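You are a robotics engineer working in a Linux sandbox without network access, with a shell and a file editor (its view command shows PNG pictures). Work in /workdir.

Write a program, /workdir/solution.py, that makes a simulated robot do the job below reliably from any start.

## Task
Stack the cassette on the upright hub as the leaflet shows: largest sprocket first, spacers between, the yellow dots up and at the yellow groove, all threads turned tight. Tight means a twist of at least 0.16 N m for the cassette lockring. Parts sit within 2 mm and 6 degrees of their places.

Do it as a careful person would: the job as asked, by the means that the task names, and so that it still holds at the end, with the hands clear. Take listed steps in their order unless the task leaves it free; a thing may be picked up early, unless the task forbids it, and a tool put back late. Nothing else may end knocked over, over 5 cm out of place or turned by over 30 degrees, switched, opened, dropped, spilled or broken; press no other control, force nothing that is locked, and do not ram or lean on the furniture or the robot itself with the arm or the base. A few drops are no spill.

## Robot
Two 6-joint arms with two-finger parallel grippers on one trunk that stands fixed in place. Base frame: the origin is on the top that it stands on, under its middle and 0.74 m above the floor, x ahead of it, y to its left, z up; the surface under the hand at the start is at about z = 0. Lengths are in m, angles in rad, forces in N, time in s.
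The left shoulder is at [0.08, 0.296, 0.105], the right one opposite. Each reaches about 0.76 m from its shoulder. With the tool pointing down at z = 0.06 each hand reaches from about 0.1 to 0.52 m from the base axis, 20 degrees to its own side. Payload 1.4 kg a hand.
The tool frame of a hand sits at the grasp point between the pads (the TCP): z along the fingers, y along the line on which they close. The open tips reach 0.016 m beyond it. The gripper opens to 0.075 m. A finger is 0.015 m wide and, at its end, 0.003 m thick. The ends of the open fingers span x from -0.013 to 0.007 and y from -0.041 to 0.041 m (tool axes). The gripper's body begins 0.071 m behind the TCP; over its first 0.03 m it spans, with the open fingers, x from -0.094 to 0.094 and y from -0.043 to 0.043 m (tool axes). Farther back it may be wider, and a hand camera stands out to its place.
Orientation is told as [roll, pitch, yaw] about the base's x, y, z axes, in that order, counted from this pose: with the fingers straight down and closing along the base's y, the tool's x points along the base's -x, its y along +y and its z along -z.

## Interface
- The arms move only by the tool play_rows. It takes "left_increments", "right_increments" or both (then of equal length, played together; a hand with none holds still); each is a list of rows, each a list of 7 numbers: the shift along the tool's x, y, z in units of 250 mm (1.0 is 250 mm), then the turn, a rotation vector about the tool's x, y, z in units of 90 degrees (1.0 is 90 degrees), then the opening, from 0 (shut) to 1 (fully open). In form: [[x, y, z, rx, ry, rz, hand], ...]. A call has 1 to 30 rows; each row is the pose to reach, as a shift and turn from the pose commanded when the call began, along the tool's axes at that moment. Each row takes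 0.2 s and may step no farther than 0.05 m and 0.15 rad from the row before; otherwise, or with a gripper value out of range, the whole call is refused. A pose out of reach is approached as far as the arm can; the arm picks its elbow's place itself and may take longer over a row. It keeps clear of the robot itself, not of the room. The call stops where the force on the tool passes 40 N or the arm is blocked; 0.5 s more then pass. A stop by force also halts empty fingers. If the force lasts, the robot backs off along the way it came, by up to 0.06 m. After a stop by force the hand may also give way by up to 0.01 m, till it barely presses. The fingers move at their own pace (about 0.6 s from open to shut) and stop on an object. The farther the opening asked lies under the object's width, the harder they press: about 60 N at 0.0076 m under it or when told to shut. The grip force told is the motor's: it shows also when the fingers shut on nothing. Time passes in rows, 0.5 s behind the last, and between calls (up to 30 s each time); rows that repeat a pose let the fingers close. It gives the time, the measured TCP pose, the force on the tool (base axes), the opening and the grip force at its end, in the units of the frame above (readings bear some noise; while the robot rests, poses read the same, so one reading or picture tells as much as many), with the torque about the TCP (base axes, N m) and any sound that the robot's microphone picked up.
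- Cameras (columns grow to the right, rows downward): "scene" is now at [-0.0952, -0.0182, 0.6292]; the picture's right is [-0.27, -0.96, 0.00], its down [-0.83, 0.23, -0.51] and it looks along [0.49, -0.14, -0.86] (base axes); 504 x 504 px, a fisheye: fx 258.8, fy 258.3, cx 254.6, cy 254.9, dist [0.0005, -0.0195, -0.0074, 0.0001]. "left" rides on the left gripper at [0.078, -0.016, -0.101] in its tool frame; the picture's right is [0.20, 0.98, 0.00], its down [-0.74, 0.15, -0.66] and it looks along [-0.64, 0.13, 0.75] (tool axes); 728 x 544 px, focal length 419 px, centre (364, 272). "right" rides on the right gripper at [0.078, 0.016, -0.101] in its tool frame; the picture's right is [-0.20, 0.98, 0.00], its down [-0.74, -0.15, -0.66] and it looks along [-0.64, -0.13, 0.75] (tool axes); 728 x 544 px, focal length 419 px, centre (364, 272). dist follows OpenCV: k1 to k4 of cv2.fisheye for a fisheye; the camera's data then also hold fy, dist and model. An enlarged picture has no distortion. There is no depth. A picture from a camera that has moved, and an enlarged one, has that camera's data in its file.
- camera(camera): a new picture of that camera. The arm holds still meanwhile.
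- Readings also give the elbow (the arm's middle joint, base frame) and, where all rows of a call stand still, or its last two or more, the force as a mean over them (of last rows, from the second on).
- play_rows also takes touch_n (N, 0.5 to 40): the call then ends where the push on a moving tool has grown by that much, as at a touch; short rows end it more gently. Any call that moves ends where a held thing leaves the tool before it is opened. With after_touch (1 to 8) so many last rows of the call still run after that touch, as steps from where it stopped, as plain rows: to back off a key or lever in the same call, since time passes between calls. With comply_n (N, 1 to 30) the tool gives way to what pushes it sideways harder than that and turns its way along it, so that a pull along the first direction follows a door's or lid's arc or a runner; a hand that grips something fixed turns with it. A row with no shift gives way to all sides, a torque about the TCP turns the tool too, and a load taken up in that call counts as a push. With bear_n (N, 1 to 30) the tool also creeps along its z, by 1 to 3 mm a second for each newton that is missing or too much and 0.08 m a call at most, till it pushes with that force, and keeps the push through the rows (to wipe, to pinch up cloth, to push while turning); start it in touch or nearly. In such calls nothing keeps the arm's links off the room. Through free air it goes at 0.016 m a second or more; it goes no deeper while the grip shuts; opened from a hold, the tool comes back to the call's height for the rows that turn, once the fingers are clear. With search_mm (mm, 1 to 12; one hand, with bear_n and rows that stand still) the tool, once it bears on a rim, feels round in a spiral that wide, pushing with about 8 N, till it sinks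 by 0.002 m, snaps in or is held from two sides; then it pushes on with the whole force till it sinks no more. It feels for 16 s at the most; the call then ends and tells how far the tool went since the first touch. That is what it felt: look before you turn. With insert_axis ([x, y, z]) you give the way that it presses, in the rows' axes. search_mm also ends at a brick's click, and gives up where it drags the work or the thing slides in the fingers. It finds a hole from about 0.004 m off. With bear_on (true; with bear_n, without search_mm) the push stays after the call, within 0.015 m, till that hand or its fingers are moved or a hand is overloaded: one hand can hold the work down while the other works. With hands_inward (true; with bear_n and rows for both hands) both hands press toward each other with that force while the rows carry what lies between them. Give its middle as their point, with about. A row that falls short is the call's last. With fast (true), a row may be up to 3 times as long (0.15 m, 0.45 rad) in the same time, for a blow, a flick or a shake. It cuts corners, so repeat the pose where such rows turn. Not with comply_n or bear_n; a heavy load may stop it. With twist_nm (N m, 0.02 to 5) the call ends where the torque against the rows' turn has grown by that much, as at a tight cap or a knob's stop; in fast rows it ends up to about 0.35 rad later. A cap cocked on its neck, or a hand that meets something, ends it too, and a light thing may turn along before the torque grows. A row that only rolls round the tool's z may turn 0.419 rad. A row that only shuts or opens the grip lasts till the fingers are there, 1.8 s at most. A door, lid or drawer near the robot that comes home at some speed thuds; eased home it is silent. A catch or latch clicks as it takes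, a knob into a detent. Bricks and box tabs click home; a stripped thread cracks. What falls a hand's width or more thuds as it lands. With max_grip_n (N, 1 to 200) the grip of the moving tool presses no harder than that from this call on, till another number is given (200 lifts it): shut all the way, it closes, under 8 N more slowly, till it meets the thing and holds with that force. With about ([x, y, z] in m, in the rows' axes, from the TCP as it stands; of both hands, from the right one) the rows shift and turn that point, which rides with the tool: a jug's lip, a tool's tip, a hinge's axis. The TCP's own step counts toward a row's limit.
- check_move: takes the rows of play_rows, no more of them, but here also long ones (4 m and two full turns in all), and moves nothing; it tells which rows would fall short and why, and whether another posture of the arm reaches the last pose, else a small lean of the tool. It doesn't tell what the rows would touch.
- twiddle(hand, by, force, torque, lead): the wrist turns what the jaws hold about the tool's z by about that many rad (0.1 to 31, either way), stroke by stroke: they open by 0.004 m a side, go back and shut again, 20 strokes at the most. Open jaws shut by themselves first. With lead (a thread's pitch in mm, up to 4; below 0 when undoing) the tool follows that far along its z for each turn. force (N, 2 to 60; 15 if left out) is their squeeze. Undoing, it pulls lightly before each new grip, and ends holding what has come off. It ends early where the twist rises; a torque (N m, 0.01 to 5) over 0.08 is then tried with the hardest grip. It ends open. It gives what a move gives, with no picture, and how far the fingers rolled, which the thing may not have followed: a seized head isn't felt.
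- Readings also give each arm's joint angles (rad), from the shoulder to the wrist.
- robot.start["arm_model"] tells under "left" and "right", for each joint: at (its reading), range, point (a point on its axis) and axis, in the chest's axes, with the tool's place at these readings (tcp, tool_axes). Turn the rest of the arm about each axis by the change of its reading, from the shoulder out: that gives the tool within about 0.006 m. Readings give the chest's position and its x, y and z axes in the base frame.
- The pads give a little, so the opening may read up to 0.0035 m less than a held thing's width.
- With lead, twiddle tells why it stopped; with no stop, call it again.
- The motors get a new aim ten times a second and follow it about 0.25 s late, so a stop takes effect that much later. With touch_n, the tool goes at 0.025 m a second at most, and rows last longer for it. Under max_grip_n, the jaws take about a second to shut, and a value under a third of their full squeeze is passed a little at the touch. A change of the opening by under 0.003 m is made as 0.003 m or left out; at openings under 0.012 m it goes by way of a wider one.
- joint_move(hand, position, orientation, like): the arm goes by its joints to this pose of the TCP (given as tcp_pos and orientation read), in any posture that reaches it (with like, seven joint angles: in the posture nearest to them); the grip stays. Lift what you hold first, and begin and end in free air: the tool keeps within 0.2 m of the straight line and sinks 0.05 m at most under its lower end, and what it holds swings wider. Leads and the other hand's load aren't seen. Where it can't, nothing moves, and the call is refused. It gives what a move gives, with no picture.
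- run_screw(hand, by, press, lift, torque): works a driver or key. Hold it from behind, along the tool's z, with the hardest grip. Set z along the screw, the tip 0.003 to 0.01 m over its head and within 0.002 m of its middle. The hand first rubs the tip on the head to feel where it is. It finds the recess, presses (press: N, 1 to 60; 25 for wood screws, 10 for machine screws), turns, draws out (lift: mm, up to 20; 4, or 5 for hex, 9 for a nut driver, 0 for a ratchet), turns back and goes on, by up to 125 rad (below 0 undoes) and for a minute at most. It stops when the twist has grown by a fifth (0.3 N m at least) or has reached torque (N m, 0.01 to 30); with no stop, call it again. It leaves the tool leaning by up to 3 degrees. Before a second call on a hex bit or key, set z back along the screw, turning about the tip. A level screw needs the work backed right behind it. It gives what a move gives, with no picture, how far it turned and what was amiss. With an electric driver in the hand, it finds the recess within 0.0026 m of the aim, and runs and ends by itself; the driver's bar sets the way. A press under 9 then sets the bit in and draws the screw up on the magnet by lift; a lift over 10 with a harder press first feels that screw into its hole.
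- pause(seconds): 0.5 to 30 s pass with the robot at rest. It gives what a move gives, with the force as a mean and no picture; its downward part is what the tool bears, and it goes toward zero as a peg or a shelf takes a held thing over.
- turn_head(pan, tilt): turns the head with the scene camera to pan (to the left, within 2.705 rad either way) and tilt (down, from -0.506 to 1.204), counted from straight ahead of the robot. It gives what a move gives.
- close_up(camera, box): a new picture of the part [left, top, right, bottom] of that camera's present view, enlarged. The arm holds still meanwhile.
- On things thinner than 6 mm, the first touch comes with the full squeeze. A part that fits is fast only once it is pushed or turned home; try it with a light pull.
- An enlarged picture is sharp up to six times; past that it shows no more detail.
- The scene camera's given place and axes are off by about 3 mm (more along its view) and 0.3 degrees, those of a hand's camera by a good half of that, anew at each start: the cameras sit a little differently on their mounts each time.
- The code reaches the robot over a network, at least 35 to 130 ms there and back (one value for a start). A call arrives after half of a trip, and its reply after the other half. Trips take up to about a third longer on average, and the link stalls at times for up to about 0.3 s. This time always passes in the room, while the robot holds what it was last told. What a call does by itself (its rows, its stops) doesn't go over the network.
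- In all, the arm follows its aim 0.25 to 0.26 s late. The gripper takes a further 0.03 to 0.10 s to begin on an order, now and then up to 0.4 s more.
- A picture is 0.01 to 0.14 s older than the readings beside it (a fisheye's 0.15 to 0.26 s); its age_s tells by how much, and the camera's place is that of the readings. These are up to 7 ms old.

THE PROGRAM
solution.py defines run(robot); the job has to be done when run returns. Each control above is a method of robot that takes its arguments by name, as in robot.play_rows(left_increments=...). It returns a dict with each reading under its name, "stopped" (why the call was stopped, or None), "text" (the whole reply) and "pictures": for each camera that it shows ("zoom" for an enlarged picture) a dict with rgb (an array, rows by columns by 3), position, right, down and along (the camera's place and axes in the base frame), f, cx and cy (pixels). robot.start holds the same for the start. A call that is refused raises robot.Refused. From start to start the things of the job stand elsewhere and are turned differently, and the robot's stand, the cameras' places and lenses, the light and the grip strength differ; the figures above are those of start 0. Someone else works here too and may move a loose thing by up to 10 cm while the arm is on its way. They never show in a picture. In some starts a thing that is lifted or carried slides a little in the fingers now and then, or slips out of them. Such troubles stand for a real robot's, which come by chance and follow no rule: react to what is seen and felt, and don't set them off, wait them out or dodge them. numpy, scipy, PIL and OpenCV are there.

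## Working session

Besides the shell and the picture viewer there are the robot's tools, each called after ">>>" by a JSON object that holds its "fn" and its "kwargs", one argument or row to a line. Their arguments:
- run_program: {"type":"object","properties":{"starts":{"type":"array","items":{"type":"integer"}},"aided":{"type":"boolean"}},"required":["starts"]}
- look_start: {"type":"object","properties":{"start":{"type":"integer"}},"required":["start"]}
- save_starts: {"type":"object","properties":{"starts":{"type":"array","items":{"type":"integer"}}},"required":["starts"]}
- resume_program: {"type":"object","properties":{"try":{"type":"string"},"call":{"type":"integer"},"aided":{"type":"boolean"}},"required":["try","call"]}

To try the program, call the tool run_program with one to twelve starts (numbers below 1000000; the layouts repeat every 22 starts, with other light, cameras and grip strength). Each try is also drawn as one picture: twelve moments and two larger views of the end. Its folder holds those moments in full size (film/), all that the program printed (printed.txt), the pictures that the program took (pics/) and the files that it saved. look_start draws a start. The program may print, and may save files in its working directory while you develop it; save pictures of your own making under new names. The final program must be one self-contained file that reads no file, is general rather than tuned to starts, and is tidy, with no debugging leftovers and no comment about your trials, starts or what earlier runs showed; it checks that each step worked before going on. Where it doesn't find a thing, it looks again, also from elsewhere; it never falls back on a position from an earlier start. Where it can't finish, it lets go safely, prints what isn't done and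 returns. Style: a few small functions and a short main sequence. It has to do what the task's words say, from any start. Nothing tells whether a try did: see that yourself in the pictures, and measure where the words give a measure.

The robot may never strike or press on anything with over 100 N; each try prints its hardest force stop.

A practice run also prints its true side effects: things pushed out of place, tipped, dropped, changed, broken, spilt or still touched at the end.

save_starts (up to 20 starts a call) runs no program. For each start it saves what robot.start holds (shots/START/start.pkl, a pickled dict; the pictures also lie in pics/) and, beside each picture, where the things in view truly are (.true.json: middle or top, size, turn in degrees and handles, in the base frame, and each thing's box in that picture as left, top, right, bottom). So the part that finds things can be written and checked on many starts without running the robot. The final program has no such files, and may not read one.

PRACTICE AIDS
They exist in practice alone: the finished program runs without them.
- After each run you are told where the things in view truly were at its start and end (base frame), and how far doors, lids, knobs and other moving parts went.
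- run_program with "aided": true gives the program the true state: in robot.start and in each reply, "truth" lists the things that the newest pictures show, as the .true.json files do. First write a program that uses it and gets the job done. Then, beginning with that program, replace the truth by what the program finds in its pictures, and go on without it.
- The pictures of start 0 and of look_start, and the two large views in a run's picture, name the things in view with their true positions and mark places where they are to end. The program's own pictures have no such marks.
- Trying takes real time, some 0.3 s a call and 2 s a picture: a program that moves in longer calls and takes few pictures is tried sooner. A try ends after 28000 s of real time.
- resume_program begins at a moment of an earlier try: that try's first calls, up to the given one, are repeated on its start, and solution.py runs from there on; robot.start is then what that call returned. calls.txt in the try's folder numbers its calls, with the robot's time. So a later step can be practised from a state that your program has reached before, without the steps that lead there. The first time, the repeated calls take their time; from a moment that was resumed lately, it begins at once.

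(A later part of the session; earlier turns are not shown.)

View /workdir/tmp/m0.png

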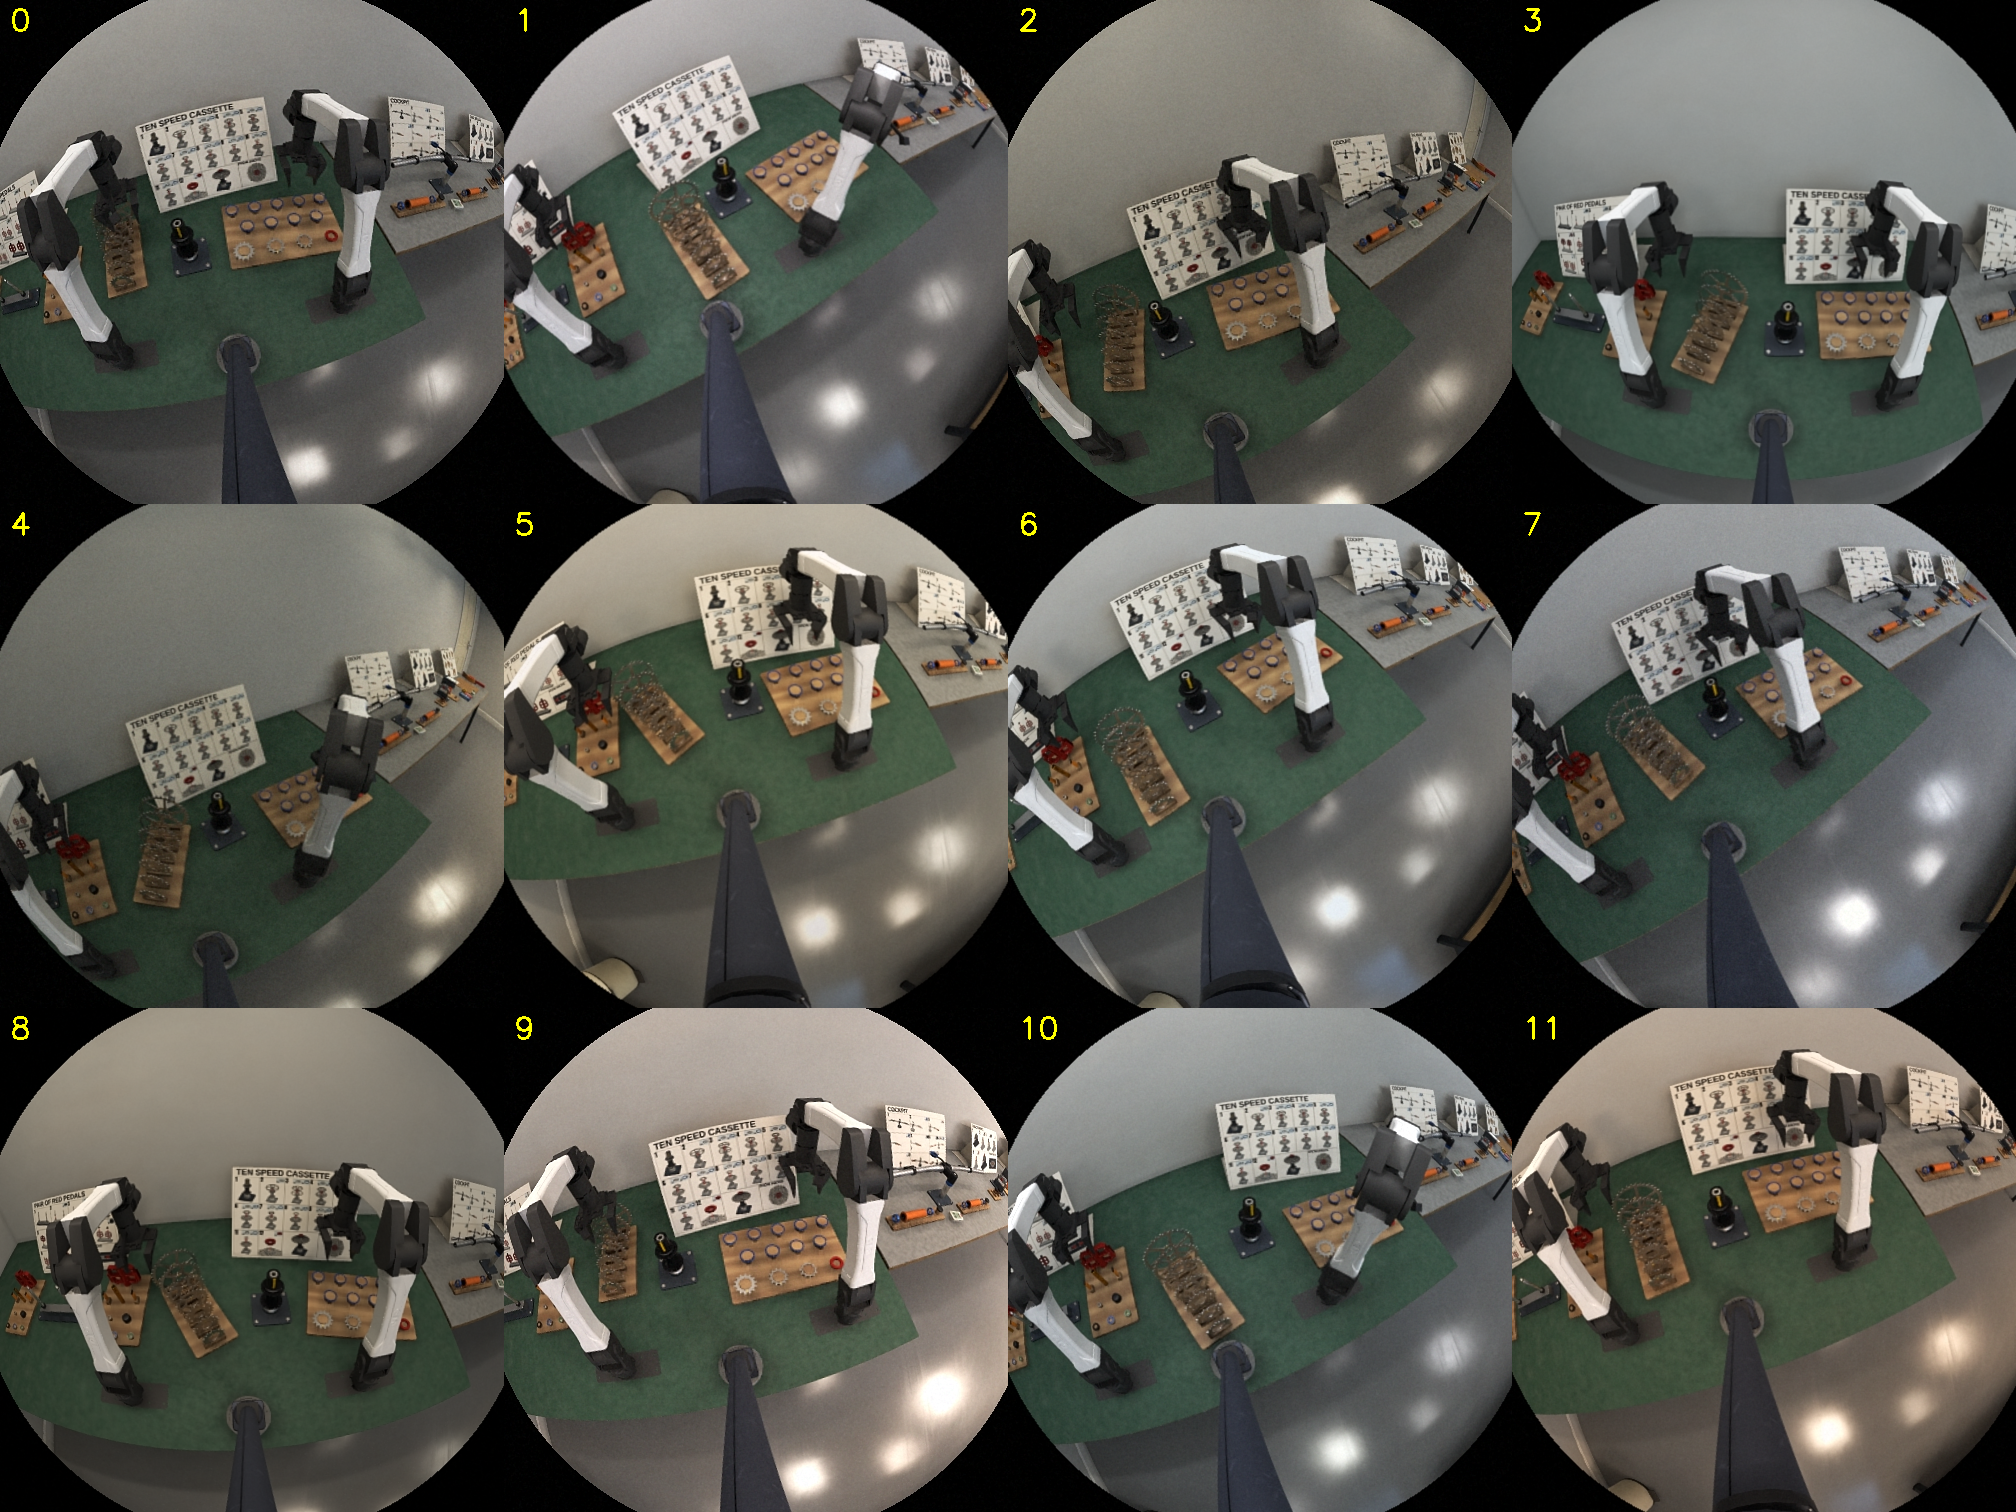

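View /workdir/tmp/m1.png

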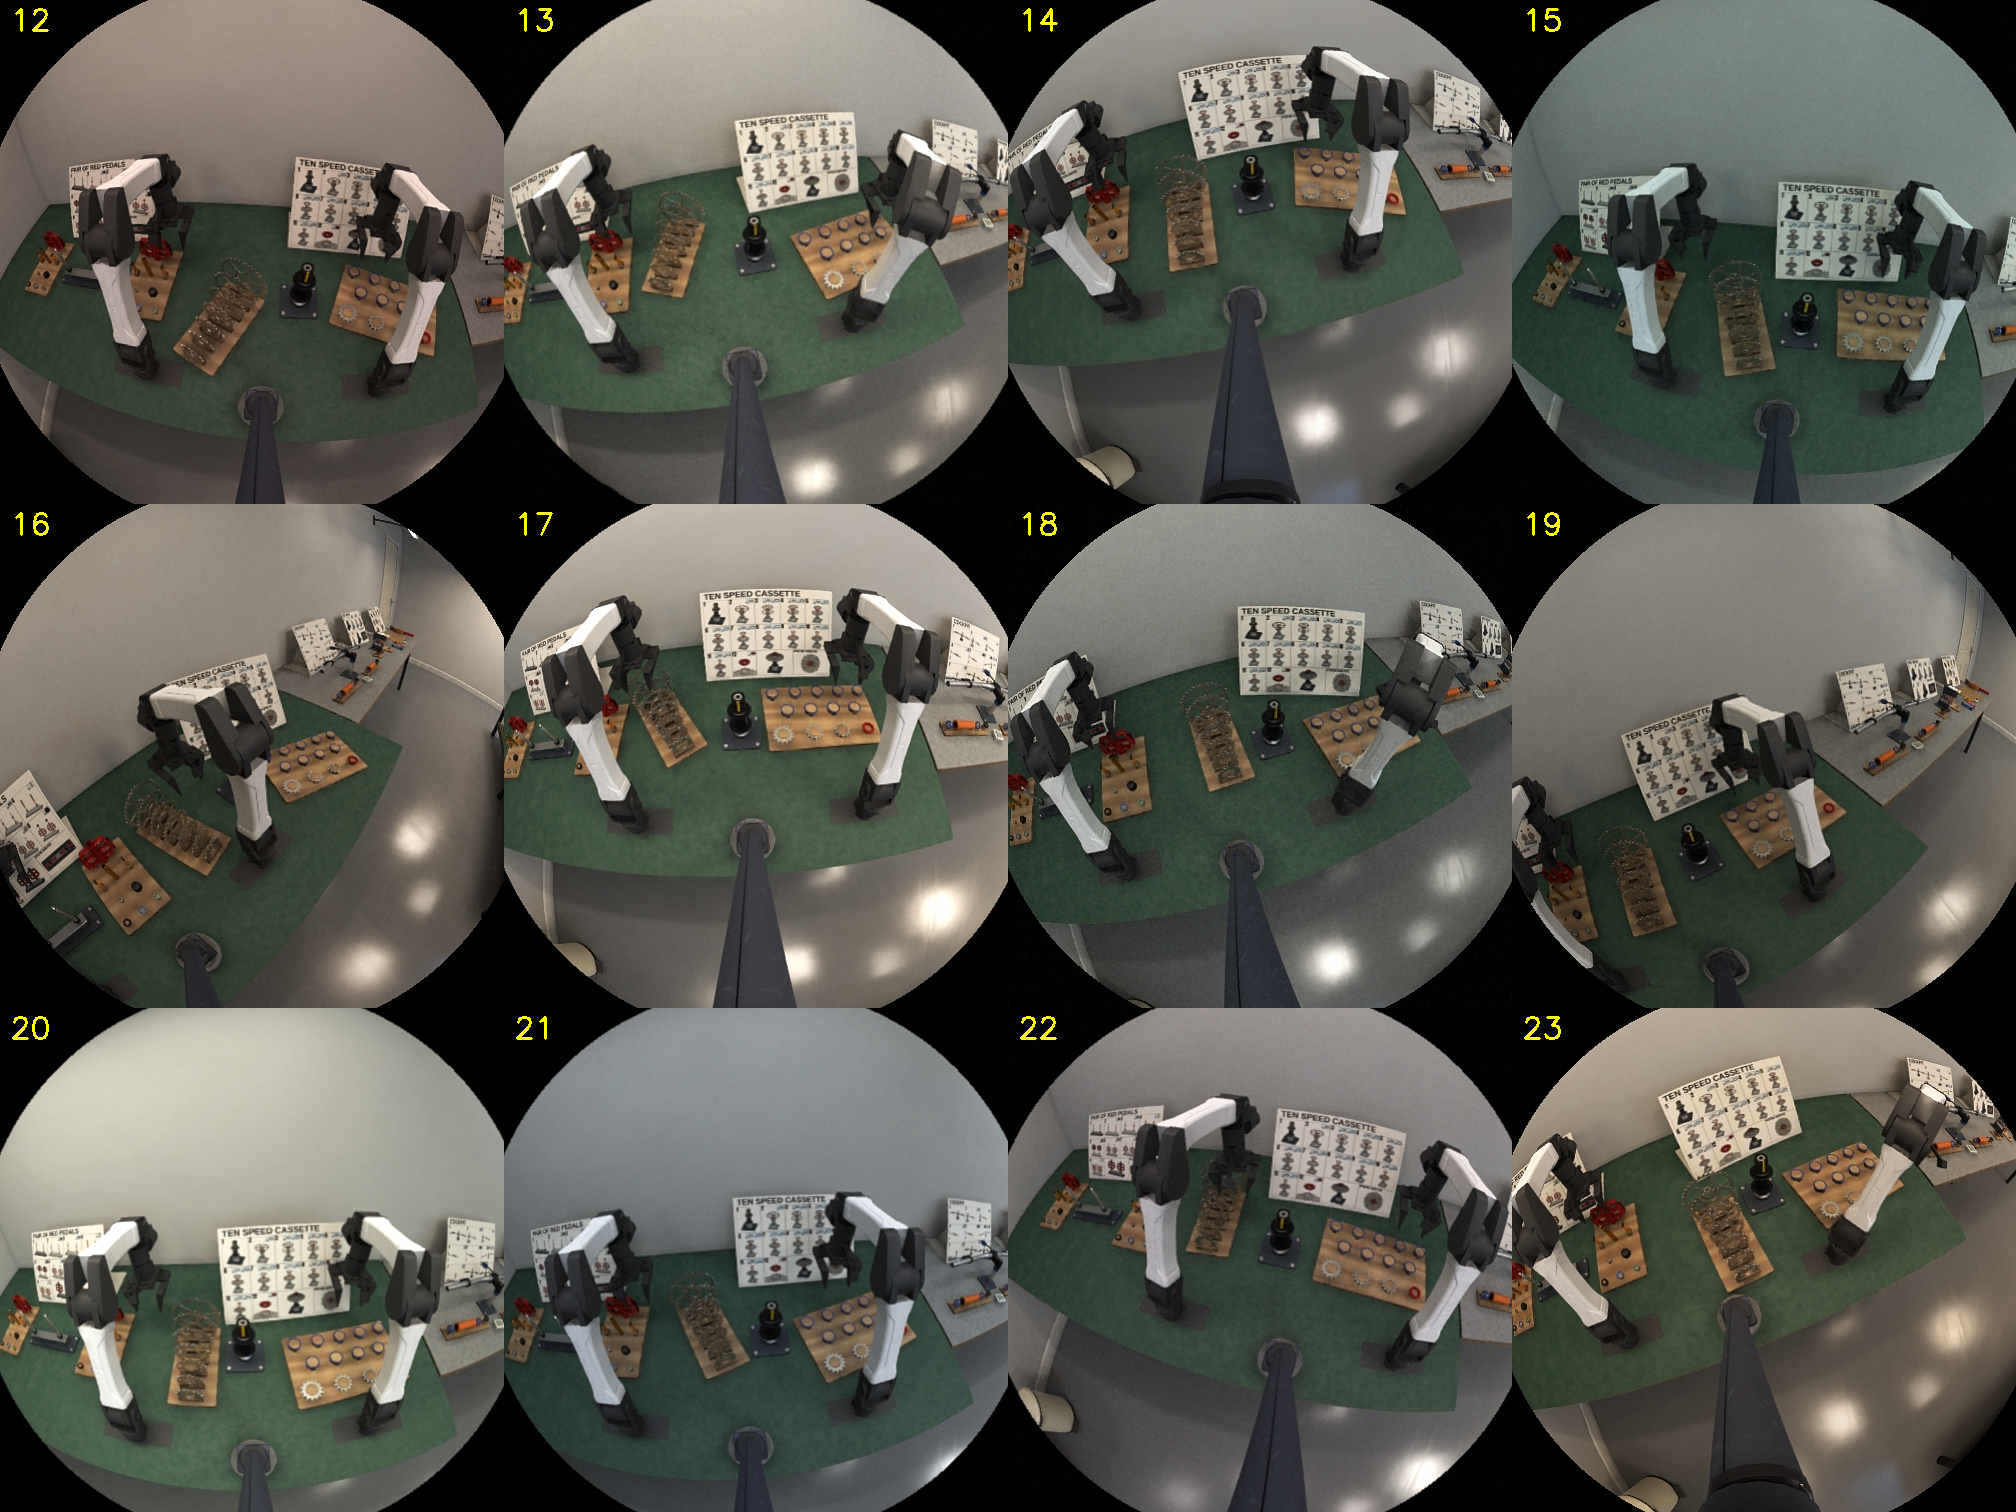

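```bash
cd /workdir; cat > solution.py <<'E'
import numpy as np, pickle
def run(robot):
    print(robot.start.keys())
    for t in robot.start.get('truth',[]): print(t)
    for box in ([135,95,285,215],[135,125,215,215],[195,110,285,200],[150,200,230,280],[85,200,175,300],[215,185,345,275]):
        r=robot.close_up(camera='scene',box=box)
        print(r['text'])
        p=r['pictures']['zoom']
        print({k:v for k,v in p.items() if k!='rgb'},p['rgb'].shape)
    r=robot.close_up(camera='right',box=[300,90,420,210])
    print(r['text'])
    p=r['pictures']['zoom']
    print({k:v for k,v in p.items() if k!='rgb'},p['rgb'].shape)
E
```

```text
(no output)
```

>>> {"fn": "run_program", "kwargs": {
  "starts": [0],
  "aided": true
}}

```text
start 0: the program ran to its end; ended at 1 s after 7 calls; force stops 0; side effects: none; picture: runs/004_start0/film.png
truly, at the start (base frame, m): thirty six tooth sprocket middle [0.486, 0.287, 0.086], turned 95.0 degrees; thirty two tooth sprocket middle [0.448, 0.283, 0.078], turned 95.0 degrees; sprocket spacer middle [0.42, -0.158, 0.027], turned -95.0 degrees; twenty eight tooth sprocket middle [0.41, 0.28, 0.07], turned 95.0 degrees; sprocket spacer middle [0.414, -0.229, 0.027], turned -95.0 degrees; twenty four tooth sprocket middle [0.372, 0.277, 0.062], turned 95.0 degrees; sprocket spacer middle [0.408, -0.301, 0.027], turned -95.0 degrees; twenty one tooth sprocket middle [0.333, 0.274, 0.056], turned 95.0 degrees; sprocket spacer middle [0.402, -0.373, 0.027], turned -95.0 degrees; eighteen tooth sprocket middle [0.295, 0.27, 0.05], turned 95.0 degrees; sixteen tooth sprocket middle [0.257, 0.267, 0.046], turned 95.0 degrees; fourteen tooth sprocket middle [0.273, -0.086, 0.025], turned -95.0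 degrees; sprocket spacer middle [0.341, -0.26, 0.027], turned -95.0 degrees; twelve tooth sprocket middle [0.266, -0.175, 0.025], turned -95.0 degrees; sprocket spacer middle [0.335, -0.331, 0.027], turned -95.0 degrees; eleven tooth sprocket middle [0.259, -0.26, 0.026], turned -95.0 degrees
truly, at the end (base frame, m): thirty six tooth sprocket middle [0.486, 0.287, 0.086], turned 95.0 degrees; thirty two tooth sprocket middle [0.448, 0.283, 0.078], turned 95.0 degrees; sprocket spacer middle [0.42, -0.158, 0.027], turned -95.0 degrees; twenty eight tooth sprocket middle [0.41, 0.28, 0.07], turned 95.0 degrees; sprocket spacer middle [0.414, -0.229, 0.027], turned -95.0 degrees; twenty four tooth sprocket middle [0.372, 0.277, 0.062], turned 95.0 degrees; sprocket spacer middle [0.408, -0.301, 0.027], turned -95.0 degrees; twenty one tooth sprocket middle [0.333, 0.274, 0.056], turned 95.0 degrees; sprocket spacer middle [0.402, -0.373, 0.027], turned -95.0 degrees; eighteen tooth sprocket middle [0.295, 0.27, 0.05], turned 95.0 degrees; sixteen tooth sprocket middle [0.257, 0.267, 0.046], turned 95.0 degrees; fourteen tooth sprocket middle [0.273, -0.086, 0.025], turned -95.0 degrees; sprocket spacer middle [0.341, -0.26, 0.027], turned -95.0 degrees; twelve tooth sprocket middle [0.266, -0.175, 0.025], turned -95.0 degrees; sprocket spacer middle [0.335, -0.331, 0.027], turned -95.0 degrees; eleven tooth sprocket middle [0.259, -0.26, 0.026], turned -95.0 degrees
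'centre': [0.266, -0.175, 0.025], 'size': [0.053, 0.052, 0.002], 'yaw': -95.0, 'tilt': 0, 'foot_top_z': [0.024, 0.026]}
{'name': 'sprocket spacer', 'centre': [0.335, -0.331, 0.027], 'size': [0.041, 0.04, 0.002], 'yaw': -95.0, 'tilt': 0, 'foot_top_z': [0.026, 0.028]}
{'name': 'eleven tooth sprocket', 'centre': [0.259, -0.26, 0.026], 'size': [0.049, 0.049, 0.003], 'yaw': -95.0, 'tilt': 0, 'foot_top_z': [0.024, 0.027]}
2.68 times; it has an f, cx and cy of its own
{'position': array([-0.0952, -0.0182,  0.6292]), 'right': array([-0.2711, -0.9626,  0.    ]), 'down': array([-0.8285,  0.2333, -0.5091]), 'along': array([ 0.49  , -0.138 , -0.8607]), 'f': 692.9, 'cx': 409.1, 'cy': 580.1, 'age_s': 0.249} (504, 504, 3)
4.36 times; it has an f, cx and cy of its own
{'position': array([-0.0952, -0.0182,  0.6292]), 'right': array([-0.2711, -0.9626,  0.    ]), 'down': array([-0.8285,  0.2333, -0.5091]), 'along': array([ 0.49  , -0.138 , -0.8607]), 'f': 1129.0, 'cx': 652.5, 'cy': 680.7, 'age_s': 0.246} (504, 504, 3)
4.55 times; it has an f, cx and cy of its own
{'position': array([-0.0952, -0.0182,  0.6292]), 'right': array([-0.2711, -0.9626,  0.    ]), 'down': array([-0.8285,  0.2333, -0.5091]), 'along': array([ 0.49  , -0.138 , -0.8607]), 'f': 1177.9, 'cx': 329.5, 'cy': 758.2, 'age_s': 0.252} (504, 504, 3)
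5.73 times; it has an f, cx and cy of its own
{'position': array([-0.0952, -0.0182,  0.6292]), 'right': array([-0.2711, -0.9626,  0.    ]), 'down': array([-0.8285,  0.2333, -0.5091]), 'along': array([ 0.49  , -0.138 , -0.8607]), 'f': 1483.6, 'cx': 645.3, 'cy': 345.1, 'age_s': 0.249} (504, 504, 3)
4.13 times; it has an f, cx and cy of its own
{'position': array([-0.0952, -0.0182,  0.6292]), 'right': array([-0.2711, -0.9626,  0.    ]), 'down': array([-0.8285,  0.2333, -0.5091]), 'along': array([ 0.49  , -0.138 , -0.8607]), 'f': 1068.5, 'cx': 843.1, 'cy': 276.9, 'age_s': 0.243} (504, 504, 3)
3.66 times; it has an f, cx and cy of its own
{'position': array([-0.0952, -0.0182,  0.6292]), 'right': array([-0.2711, -0.9626,  0.    ]), 'down': array([-0.8285,  0.2333, -0.5091]), 'along': array([ 0.49  , -0.138 , -0.8607]), 'f': 946.5, 'cx': 149.6, 'cy': 350.6, 'age_s': 0.25} (504, 504, 3)
4.53 times; it has an f, cx and cy of its own
{'position': array([ 0.3229, -0.2827,  0.2252]), 'right': array([0.188 , 0.9822, 0.0022]), 'down': array([ 0.7613, -0.1472,  0.6314]), 'along': array([ 0.6206, -0.1171, -0.7754]), 'f': 1897.6, 'cx': 382.1, 'cy': 825.1, 'age_s': 0.037} (544, 728, 3)
```

```bash
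cd /workdir; ls runs/004_start0 runs/004_start0/*/; cat runs/004_start0/calls.txt; python3 -c "
import cv2,glob,numpy as np
f=sorted(glob.glob('runs/004_start0/pics/*zoom*.png'));print(f)
ims=[cv2.imread(x) for x in f]
a=np.vstack([np.hstack(ims[:3]),np.hstack(ims[3:6])])
cv2.imwrite('tmp/a.png',a)"
```

```text
runs/004_start0:
calls.txt
film
film.png
pics
printed.txt
solution.py

runs/004_start0/film/:
00_0s.png
01_0s.png
02_0s.png
03_0s.png
04_0s.png
05_0s.png
06_1s.png
07_1s.png
08_1s.png
09_1s.png
10_1s.png
11_1s.png

runs/004_start0/pics/:
000_left.json
000_left.png
000_right.json
000_right.png
000_scene.json
000_scene.png
001_zoom.json
001_zoom.png
002_zoom.json
002_zoom.png
003_zoom.json
003_zoom.png
004_zoom.json
004_zoom.png
005_zoom.json
005_zoom.png
006_zoom.json
006_zoom.png
007_zoom.json
007_zoom.png
1 0.1 s close_up
2 0.2 s close_up
3 0.4 s close_up
4 0.5 s close_up
5 0.7 s close_up
6 0.8 s close_up
7 0.9 s close_up
['runs/004_start0/pics/001_zoom.png', 'runs/004_start0/pics/002_zoom.png', 'runs/004_start0/pics/003_zoom.png', 'runs/004_start0/pics/004_zoom.png', 'runs/004_start0/pics/005_zoom.png', 'runs/004_start0/pics/006_zoom.png', 'runs/004_start0/pics/007_zoom.png']
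```

View /workdir/tmp/a.png

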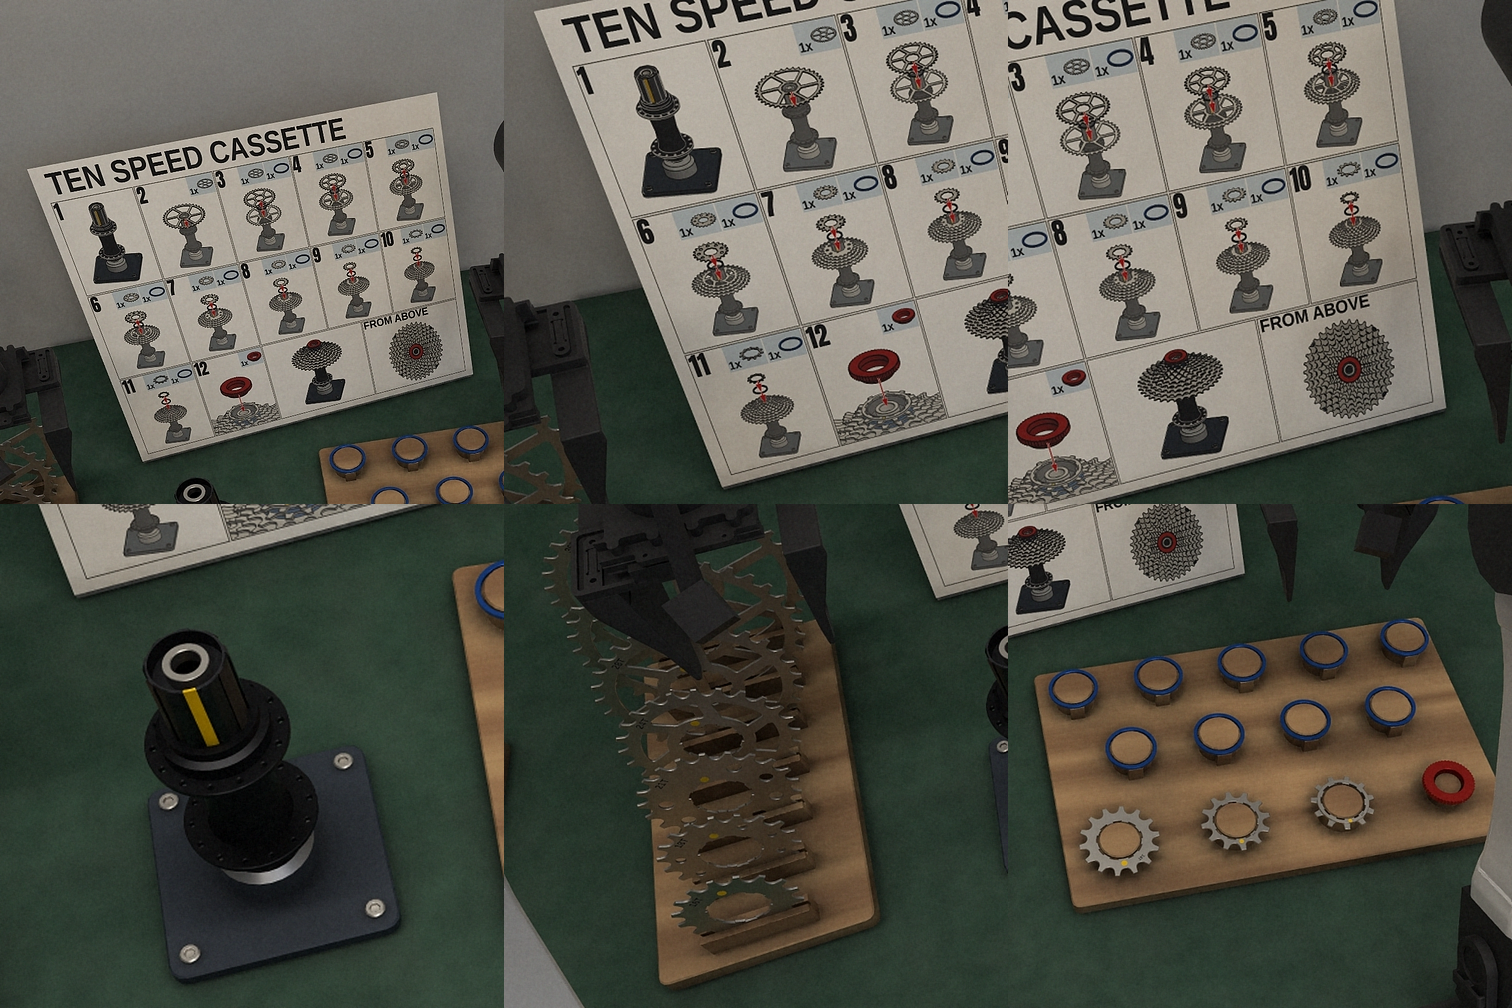

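```bash
cd /workdir
cat > tmp/kin.py <<'E'
import numpy as np, pickle
from scipy.spatial.transform import Rotation as Rot
np.set_printoptions(precision=4,suppress=True,linewidth=160)
def fk(m,q):
    T=np.eye(4)
    for a,p,at,qq in zip(m['axis'],m['point'],m['at'],q):
        a=np.array(a);p=np.array(p)
        if not a.any(): continue
        R=Rot.from_rotvec(a/np.linalg.norm(a)*(qq-at)).as_matrix()
        E=np.eye(4);E[:3,:3]=R;E[:3,3]=p-R@p
        T=T@E
    M=np.eye(4);M[:3,:3]=np.array(m['tool_axes']).T;M[:3,3]=m['tcp']
    return T@M,T
if __name__=='__main__':
  for s in (0,1,5):
    d=pickle.load(open(f'shots/{s}/start.pkl','rb'))
    for h in ('left','right'):
        m=d['arm_model'][h]
        q0=np.array([0,0,0,np.pi/2,0,np.pi/2,0])
        T=np.eye(4)
        print(s,h)
        for a,p,at,qq in zip(m['axis'],m['point'],m['at'],q0):
            a=np.array(a);p=np.array(p)
            if not a.any(): continue
            print('  ',T[:3,:3]@a,T[:3,:3]@p+T[:3,3])
            R=Rot.from_rotvec(a/np.linalg.norm(a)*(qq-at)).as_matrix()
            E=np.eye(4);E[:3,:3]=R;E[:3,3]=p-R@p
            T=T@E
        print(fk(m,q0)[0][:3])
E
python3 tmp/kin.py
```

```text
0 left
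   [ 0.  0. -1.] [ 0.06    0.3    -0.0409]
   [0.0001 1.     0.    ] [0.08 0.3  0.  ]
   [0.0001 1.     0.    ] [0.08  0.3   0.264]
   [0.0001 1.     0.    ] [0.3249 0.2999 0.3241]
   [-0.0001  0.      1.    ] [0.399  0.2999 0.3636]
   [-1.      0.     -0.0001] [0.4343 0.3    0.3241]
[[ 0.0001  0.      1.      0.5653]
 [-0.      1.     -0.      0.3   ]
 [-1.     -0.0001  0.0001  0.2801]]
0 right
   [0. 0. 1.] [ 0.06   -0.3    -0.0409]
   [-0.  1.  0.] [ 0.08   -0.2999  0.    ]
   [-0.  1.  0.] [ 0.08  -0.3    0.264]
   [-0.  1.  0.] [ 0.325  -0.2999  0.3241]
   [ 0.0001 -0.     -1.    ] [ 0.399  -0.3     0.3635]
   [1.     0.     0.0001] [ 0.4343 -0.2999  0.3241]
[[ 0.0001 -0.      1.      0.5653]
 [-0.      1.      0.     -0.3   ]
 [-1.     -0.0001  0.0001  0.2801]]
1 left
   [ 0.  0. -1.] [ 0.06    0.3    -0.0409]
   [-0.0001  1.      0.    ] [0.08   0.2999 0.    ]
   [-0.0001  1.      0.    ] [0.0799 0.3    0.264 ]
   [-0.0001  1.      0.    ] [0.325 0.3   0.324]
   [-0. -0.  1.] [0.3989 0.3    0.3635]
   [-1.     -0.0001 -0.0001] [0.4342 0.3    0.324 ]
[[ 0.0001 -0.0001  1.      0.5652]
 [-0.0001  1.      0.0001  0.3   ]
 [-1.     -0.      0.0001  0.28  ]]
1 right
   [0. 0. 1.] [ 0.06   -0.3    -0.0409]
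   [0.     1.0001 0.    ] [ 0.08 -0.3   0.  ]
   [0.     1.0001 0.    ] [ 0.08   -0.2999  0.264 ]
   [0.     1.0001 0.    ] [ 0.3251 -0.3     0.3241]
   [-0.  0. -1.] [ 0.3991 -0.3     0.3635]
   [ 1.     -0.0001 -0.    ] [ 0.4344 -0.3     0.324 ]
[[-0.      0.      1.      0.5653]
 [ 0.      1.     -0.0001 -0.3   ]
 [-1.      0.0001 -0.      0.2799]]
5 left
   [ 0.  0. -1.] [ 0.06    0.3    -0.0409]
   [-0.  1.  0.] [0.08 0.3  0.  ]
   [-0.  1.  0.] [0.08   0.2999 0.2641]
   [-0.  1.  0.] [0.325  0.3    0.3241]
   [-0.0001 -0.      1.    ] [0.3989 0.3001 0.3636]
   [-1.     -0.     -0.0001] [0.4343 0.3    0.324 ]
[[ 0.0001 -0.      1.      0.5653]
 [ 0.      1.      0.      0.3   ]
 [-1.     -0.      0.0001  0.2801]]
5 right
   [0. 0. 1.] [ 0.06   -0.3    -0.0409]
   [-0.0001  1.      0.    ] [ 0.08 -0.3   0.  ]
   [-0.0001  1.      0.    ] [ 0.08   -0.2999  0.264 ]
   [-0.0001  1.      0.    ] [ 0.325 -0.3    0.324]
   [ 0.      0.0001 -1.    ] [ 0.399  -0.3     0.3635]
   [1.     0.0001 0.    ] [ 0.4343 -0.3     0.324 ]
[[ 0.      0.      1.      0.5653]
 [ 0.0001  1.      0.0001 -0.3   ]
 [-1.     -0.      0.      0.28  ]]
```

```bash
cd /workdir; cat > tmp/g1.py <<'E'
import numpy as np, json
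np.set_printoptions(precision=4,suppress=True,linewidth=160)
def ray(c,u,v):
    return np.array(c['along'])+np.array(c['right'])*(u-c['cx'])/c['f']+np.array(c['down'])*(v-c['cy'])/c['f']
def onz(c,u,v,z):
    r=ray(c,u,v);p=np.array(c['position']);return p+r*(z-p[2])/r[2]
c=json.load(open('runs/004_start0/pics/004_zoom.json'))
S=[onz(c,u,v-504,0.008) for u,v in ((168,801),(343,761),(374,908),(189,953))]
print(np.array(S)); m=np.mean(S,0);print(m,[np.linalg.norm(S[i]-S[i-1]) for i in range(4)])
for n,(u,v) in dict(top=(183,661),gt=(190,688),gb=(213,744),fl=(218,735)).items():
  for z in (0.09,0.1,0.11,0.12,0.13,0.14,0.15): print(n,z,onz(c,u,v-504,z)-m)
E
python3 tmp/g1.py
```

```text
[[0.3493 0.1026 0.008 ]
 [0.3494 0.0149 0.008 ]
 [0.2621 0.0151 0.008 ]
 [0.262  0.1027 0.008 ]]
[0.3057 0.0588 0.008 ] [np.float64(0.08735195605433839), np.float64(0.08764190283593332), np.float64(0.08734499064251479), np.float64(0.08751627842914529)]
top 0.09 [0.0593 0.0126 0.082 ]
top 0.1 [0.0508 0.011  0.092 ]
top 0.11 [0.0422 0.0093 0.102 ]
top 0.12 [0.0337 0.0076 0.112 ]
top 0.13 [0.0252 0.006  0.122 ]
top 0.14 [0.0166 0.0043 0.132 ]
top 0.15 [0.0081 0.0026 0.142 ]
gt 0.09 [0.0431 0.0114 0.082 ]
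gt 0.1 [0.0348 0.0098 0.092 ]
gt 0.11 [0.0266 0.0081 0.102 ]
gt 0.12 [0.0184 0.0065 0.112 ]
gt 0.13 [0.0101 0.0048 0.122 ]
gt 0.14 [0.0019 0.0032 0.132 ]
gt 0.15 [-0.0063  0.0016  0.142 ]
gb 0.09 [0.0095 0.0053 0.082 ]
gb 0.1 [0.0019 0.0038 0.092 ]
gb 0.11 [-0.0057  0.0023  0.102 ]
gb 0.12 [-0.0133  0.0008  0.112 ]
gb 0.13 [-0.0209 -0.0008  0.122 ]
gb 0.14 [-0.0285 -0.0023  0.132 ]
gb 0.15 [-0.0362 -0.0038  0.142 ]
fl 0.09 [0.0138 0.0026 0.082 ]
fl 0.1 [0.0061 0.0011 0.092 ]
fl 0.11 [-0.0016 -0.0004  0.102 ]
fl 0.12 [-0.0093 -0.0018  0.112 ]
fl 0.13 [-0.017  -0.0033  0.122 ]
fl 0.14 [-0.0247 -0.0048  0.132 ]
fl 0.15 [-0.0324 -0.0063  0.142 ]
```

```bash
cd /workdir; cat > tmp/g2.py <<'E'
import numpy as np, json, pickle, cv2
np.set_printoptions(precision=3,suppress=True,linewidth=160)
px={0:(177,222),1:(721-504,161),2:(1156-1008,305),3:(1787-1512,306),4:(217,793-504),5:(737-504,663-504),6:(1186-1008,675-504),7:(1709-1512,680-504),8:(273,1273-1008),9:(659-504,1236-1008),10:(1248-1008,1198-1008),11:(1716-1512,1190-1008),12:(307,266),13:(754-504,217),14:(1250-1008,158),15:(1806-1512,296),17:(738-504,695-504),18:(1275-1008,703-504),19:(1687-1512,827-504),20:(243,1320-1008),21:(772-504,1303-1008)}
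L={}
for s in range(22):
    d=pickle.load(open(f'shots/{s}/start.pkl','rb'));c=d['pictures']['scene']
    if s in px:
        K=np.array([[c['f'],0,c['cx']],[0,c['fy'],c['cy']],[0,0,1]])
        x,y=cv2.fisheye.undistortPoints(np.array([[px[s]]],float),K,c['dist'])[0,0]
        r=c['along']+x*c['right']+y*c['down'];hub=c['position']+r*(0.16-c['position'][2])/r[2]
    else: hub=np.array([0.27,-0.37,0.16])
    th={t['name']:t for t in json.load(open(f'shots/{s}/pics/000_scene.true.json'))['things']}
    L[s]=dict(hub=hub,s36=np.array(th['thirty six tooth sprocket']['centre']),s16=np.array(th['sixteen tooth sprocket']['centre']),ryaw=th['sixteen tooth sprocket']['yaw'],s14=np.array(th['fourteen tooth sprocket']['centre']),byaw=th['fourteen tooth sprocket']['yaw'])
    print(s,L[s])
pickle.dump(L,open('tmp/layouts.pkl','wb'))
E
python3 tmp/g2.py
```

```text
0 {'hub': array([0.309, 0.059, 0.16 ]), 's36': array([0.486, 0.287, 0.086]), 's16': array([0.257, 0.267, 0.046]), 'ryaw': 95.0, 's14': array([ 0.273, -0.086,  0.025]), 'byaw': -95.0}
1 {'hub': array([ 0.308, -0.183,  0.16 ]), 's36': array([ 0.319, -0.04 ,  0.086]), 's16': array([ 0.09 , -0.058,  0.046]), 'ryaw': 94.0, 's14': array([ 0.18 , -0.34 ,  0.025]), 'byaw': -81.0}
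2 {'hub': array([0.308, 0.016, 0.16 ]), 's36': array([0.444, 0.132, 0.086]), 's16': array([0.224, 0.199, 0.046]), 'ryaw': 73.0, 's14': array([ 0.232, -0.153,  0.025]), 'byaw': -100.0}
3 {'hub': array([ 0.258, -0.04 ,  0.16 ]), 's36': array([0.368, 0.136, 0.086]), 's16': array([0.148, 0.203, 0.046]), 'ryaw': 73.0, 's14': array([ 0.234, -0.174,  0.025]), 'byaw': -92.0}
4 {'hub': array([ 0.32 , -0.187,  0.16 ]), 's36': array([ 0.39 , -0.043,  0.086]), 's16': array([0.193, 0.075, 0.046]), 'ryaw': 59.0, 's14': array([ 0.191, -0.361,  0.025]), 'byaw': -92.0}
5 {'hub': array([ 0.313, -0.082,  0.16 ]), 's36': array([0.415, 0.208, 0.086]), 's16': array([0.212, 0.1  , 0.046]), 'ryaw': 118.0, 's14': array([ 0.204, -0.223,  0.025]), 'byaw': -84.0}
6 {'hub': array([ 0.315, -0.084,  0.16 ]), 's36': array([0.327, 0.131, 0.086]), 's16': array([0.098, 0.114, 0.046]), 'ryaw': 94.0, 's14': array([ 0.242, -0.27 ,  0.025]), 'byaw': -81.0}
7 {'hub': array([ 0.321, -0.183,  0.16 ]), 's36': array([0.424, 0.043, 0.086]), 's16': array([ 0.2  , -0.005,  0.046]), 'ryaw': 102.0, 's14': array([ 0.188, -0.321,  0.025]), 'byaw': -91.0}
8 {'hub': array([ 0.32 , -0.085,  0.16 ]), 's36': array([0.409, 0.187, 0.086]), 's16': array([0.208, 0.074, 0.046]), 'ryaw': 119.0, 's14': array([ 0.246, -0.224,  0.025]), 'byaw': -103.0}
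9 {'hub': array([0.319, 0.118, 0.16 ]), 's36': array([0.506, 0.307, 0.086]), 's16': array([0.276, 0.308, 0.046]), 'ryaw': 90.0, 's14': array([ 0.206, -0.063,  0.025]), 'byaw': -91.0}
10 {'hub': array([ 0.315, -0.185,  0.16 ]), 's36': array([0.313, 0.044, 0.086]), 's16': array([ 0.088, -0.003,  0.046]), 'ryaw': 102.0, 's14': array([ 0.177, -0.354,  0.025]), 'byaw': -91.0}
11 {'hub': array([ 0.264, -0.034,  0.16 ]), 's36': array([0.378, 0.181, 0.086]), 's16': array([0.149, 0.162, 0.046]), 'ryaw': 95.0, 's14': array([ 0.241, -0.174,  0.025]), 'byaw': -91.0}
12 {'hub': array([ 0.312, -0.084,  0.16 ]), 's36': array([0.316, 0.075, 0.086]), 's16': array([0.11 , 0.176, 0.046]), 'ryaw': 64.0, 's14': array([ 0.269, -0.223,  0.025]), 'byaw': -109.0}
13 {'hub': array([ 0.322, -0.09 ,  0.16 ]), 's36': array([0.468, 0.111, 0.086]), 's16': array([0.251, 0.187, 0.046]), 'ryaw': 71.0, 's14': array([ 0.181, -0.279,  0.025]), 'byaw': -79.0}
14 {'hub': array([ 0.315, -0.081,  0.16 ]), 's36': array([0.377, 0.1  , 0.086]), 's16': array([0.147, 0.108, 0.046]), 'ryaw': 88.0, 's14': array([ 0.28 , -0.248,  0.025]), 'byaw': -106.0}
15 {'hub': array([ 0.274, -0.031,  0.16 ]), 's36': array([0.35 , 0.157, 0.086]), 's16': array([0.132, 0.085, 0.046]), 'ryaw': 108.0, 's14': array([ 0.227, -0.18 ,  0.025]), 'byaw': -92.0}
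16 {'hub': array([ 0.27, -0.37,  0.16]), 's36': array([ 0.382, -0.173,  0.086]), 's16': array([ 0.158, -0.222,  0.046]), 'ryaw': 102.0, 's14': array([ 0.129, -0.539,  0.025]), 'byaw': -115.0}
17 {'hub': array([0.311, 0.017, 0.16 ]), 's36': array([0.452, 0.294, 0.086]), 's16': array([0.255, 0.174, 0.047]), 'ryaw': 121.0, 's14': array([ 0.284, -0.101,  0.025]), 'byaw': -88.0}
18 {'hub': array([ 0.314, -0.191,  0.16 ]), 's36': array([ 0.452, -0.024,  0.086]), 's16': array([ 0.223, -0.036,  0.046]), 'ryaw': 93.0, 's14': array([ 0.169, -0.358,  0.025]), 'byaw': -85.0}
19 {'hub': array([ 0.316, -0.084,  0.16 ]), 's36': array([0.41 , 0.102, 0.086]), 's16': array([0.181, 0.118, 0.046]), 'ryaw': 86.0, 's14': array([ 0.242, -0.252,  0.025]), 'byaw': -89.0}
20 {'hub': array([0.322, 0.011, 0.16 ]), 's36': array([0.394, 0.154, 0.086]), 's16': array([0.165, 0.156, 0.046]), 'ryaw': 90.0, 's14': array([ 0.179, -0.157,  0.025]), 'byaw': -84.0}
21 {'hub': array([ 0.318, -0.087,  0.16 ]), 's36': array([0.446, 0.13 , 0.086]), 's16': array([0.234, 0.043, 0.046]), 'ryaw': 112.0, 's14': array([ 0.196, -0.248,  0.025]), 'byaw': -77.0}
```

```bash
cd /workdir; cat > tmp/ik.py <<'E'
import numpy as np, pickle
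from scipy.spatial.transform import Rotation as Rot
np.set_printoptions(precision=3,suppress=True,linewidth=200)
R0=np.diag([-1.,1,-1])
def rz(a): return Rot.from_rotvec([0,0,a]).as_matrix()
def ry(a): return Rot.from_rotvec([0,a,0]).as_matrix()
def rx(a): return Rot.from_rotvec([a,0,0]).as_matrix()
LO=np.array([-2.583,-1.536,0.035,-1.536,0.035,-2.059]);HI=np.array([3.019,2.059,3.054,1.536,3.107,2.059])
HOME=np.array([[0,0,1.],[0,1,0],[-1,0,0]])
def ik(side,p,R):
    """side=+1 left. returns list of q (right-arm sign convention mirrored for left)"""
    W=p-0.1663*R[:,2]-0.044*R[:,0]-np.array([0.06,0.3*side,0.105])
    az=np.arctan2(W[1],W[0]);r=np.hypot(W[0],W[1])-0.02
    M=rz(-az)@R@HOME.T   # = ry(pitch) rz(yaw) rx(roll)
    out=[]
    yaw=np.arcsin(np.clip(M[1,0],-1,1));pitch=np.arctan2(-M[2,0],M[0,0]);roll=np.arctan2(-M[1,2],M[1,1])
    a=r-0.074*np.cos(pitch);b=W[2]+0.074*np.sin(pitch)
    d=np.hypot(a,b);l1=0.264;l2=np.hypot(0.245,0.06)
    c=(d*d-l1*l1-l2*l2)/(2*l1*l2)
    if abs(c)>1: return None
    e=np.arccos(c)
    q2=np.arctan2(a,b)-np.arctan2(l2*np.sin(e),l1+l2*np.cos(e))
    q3=np.pi/2-(e-(np.pi/2-np.arctan2(0.06,0.245)))
    q3=e+np.arctan2(0.06,0.245)
    q4=pitch-q2-(q3-np.pi/2)
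    return np.array([-side*az,q2,q3,q4,np.pi/2+side*yaw,-side*roll])
def margin(q): return -1 if q is None else min((q-LO).min(),(HI-q).min())
if __name__=='__main__':
    for s in (0,1):
        d=pickle.load(open(f'shots/{s}/start.pkl','rb'))
        for h,side in (('left',1),('right',-1)):
            R=Rot.from_euler('xyz',d[h+'_orientation']).as_matrix()@R0
            print(ik(side,np.array(d[h+'_tcp_pos']),R),d[h+'_joint angles'])
    print('tool down, yaw 0 radial, J4 by r,z')
    rs=np.arange(0.1,0.62,0.04);print('     ',rs)
    for z in (0.02,0.04,0.08,0.12,0.14,0.16,0.18,0.2,0.22):
        qs=[ik(-1,np.array([0.06+r,-0.3,z]),R0) for r in rs]
        print(z,np.array([np.nan if q is None else q[3] for q in qs]))
E
python3 tmp/ik.py
```

```text
[0.209 0.45  1.262 1.454 1.568 0.209] [0.209, 0.45, 0.0, 1.262, 1.454, 1.567, 0.209]
[ 0.007  0.458  1.281  1.432  1.564 -0.007] [0.007, 0.461, 0.0, 1.278, 1.433, 1.564, -0.007]
[0.007 0.448 1.324 1.394 1.568 0.007] [0.007, 0.449, 0.0, 1.325, 1.393, 1.567, 0.007]
[-1.086  0.371  1.403  1.358  1.578 -1.082] [-1.086, 0.37, 0.0, 1.405, 1.356, 1.578, -1.084]
tool down, yaw 0 radial, J4 by r,z
      [0.1  0.14 0.18 0.22 0.26 0.3  0.34 0.38 0.42 0.46 0.5  0.54 0.58]
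0.02 [0.997 0.923 0.89  0.887 0.909 0.953 1.017 1.106 1.232 1.461   nan   nan   nan]
0.04 [1.094 1.018 0.98  0.972 0.989 1.028 1.089 1.177 1.307 1.601   nan   nan   nan]
0.08 [1.268 1.194 1.151 1.136 1.146 1.18  1.238 1.328 1.477   nan   nan   nan   nan]
0.12 [1.426 1.356 1.314 1.297 1.304 1.336 1.396 1.497 1.724   nan   nan   nan   nan]
0.14 [1.5   1.434 1.393 1.376 1.383 1.416 1.48  1.594   nan   nan   nan   nan   nan]
0.16 [1.573 1.51  1.471 1.455 1.464 1.499 1.569 1.708   nan   nan   nan   nan   nan]
0.18 [1.645 1.586 1.549 1.535 1.546 1.586 1.667 1.87    nan   nan   nan   nan   nan]
0.2 [1.717 1.662 1.628 1.617 1.632 1.679 1.78    nan   nan   nan   nan   nan   nan]
0.22 [1.79  1.739 1.708 1.702 1.722 1.781 1.928   nan   nan   nan   nan   nan   nan]
```

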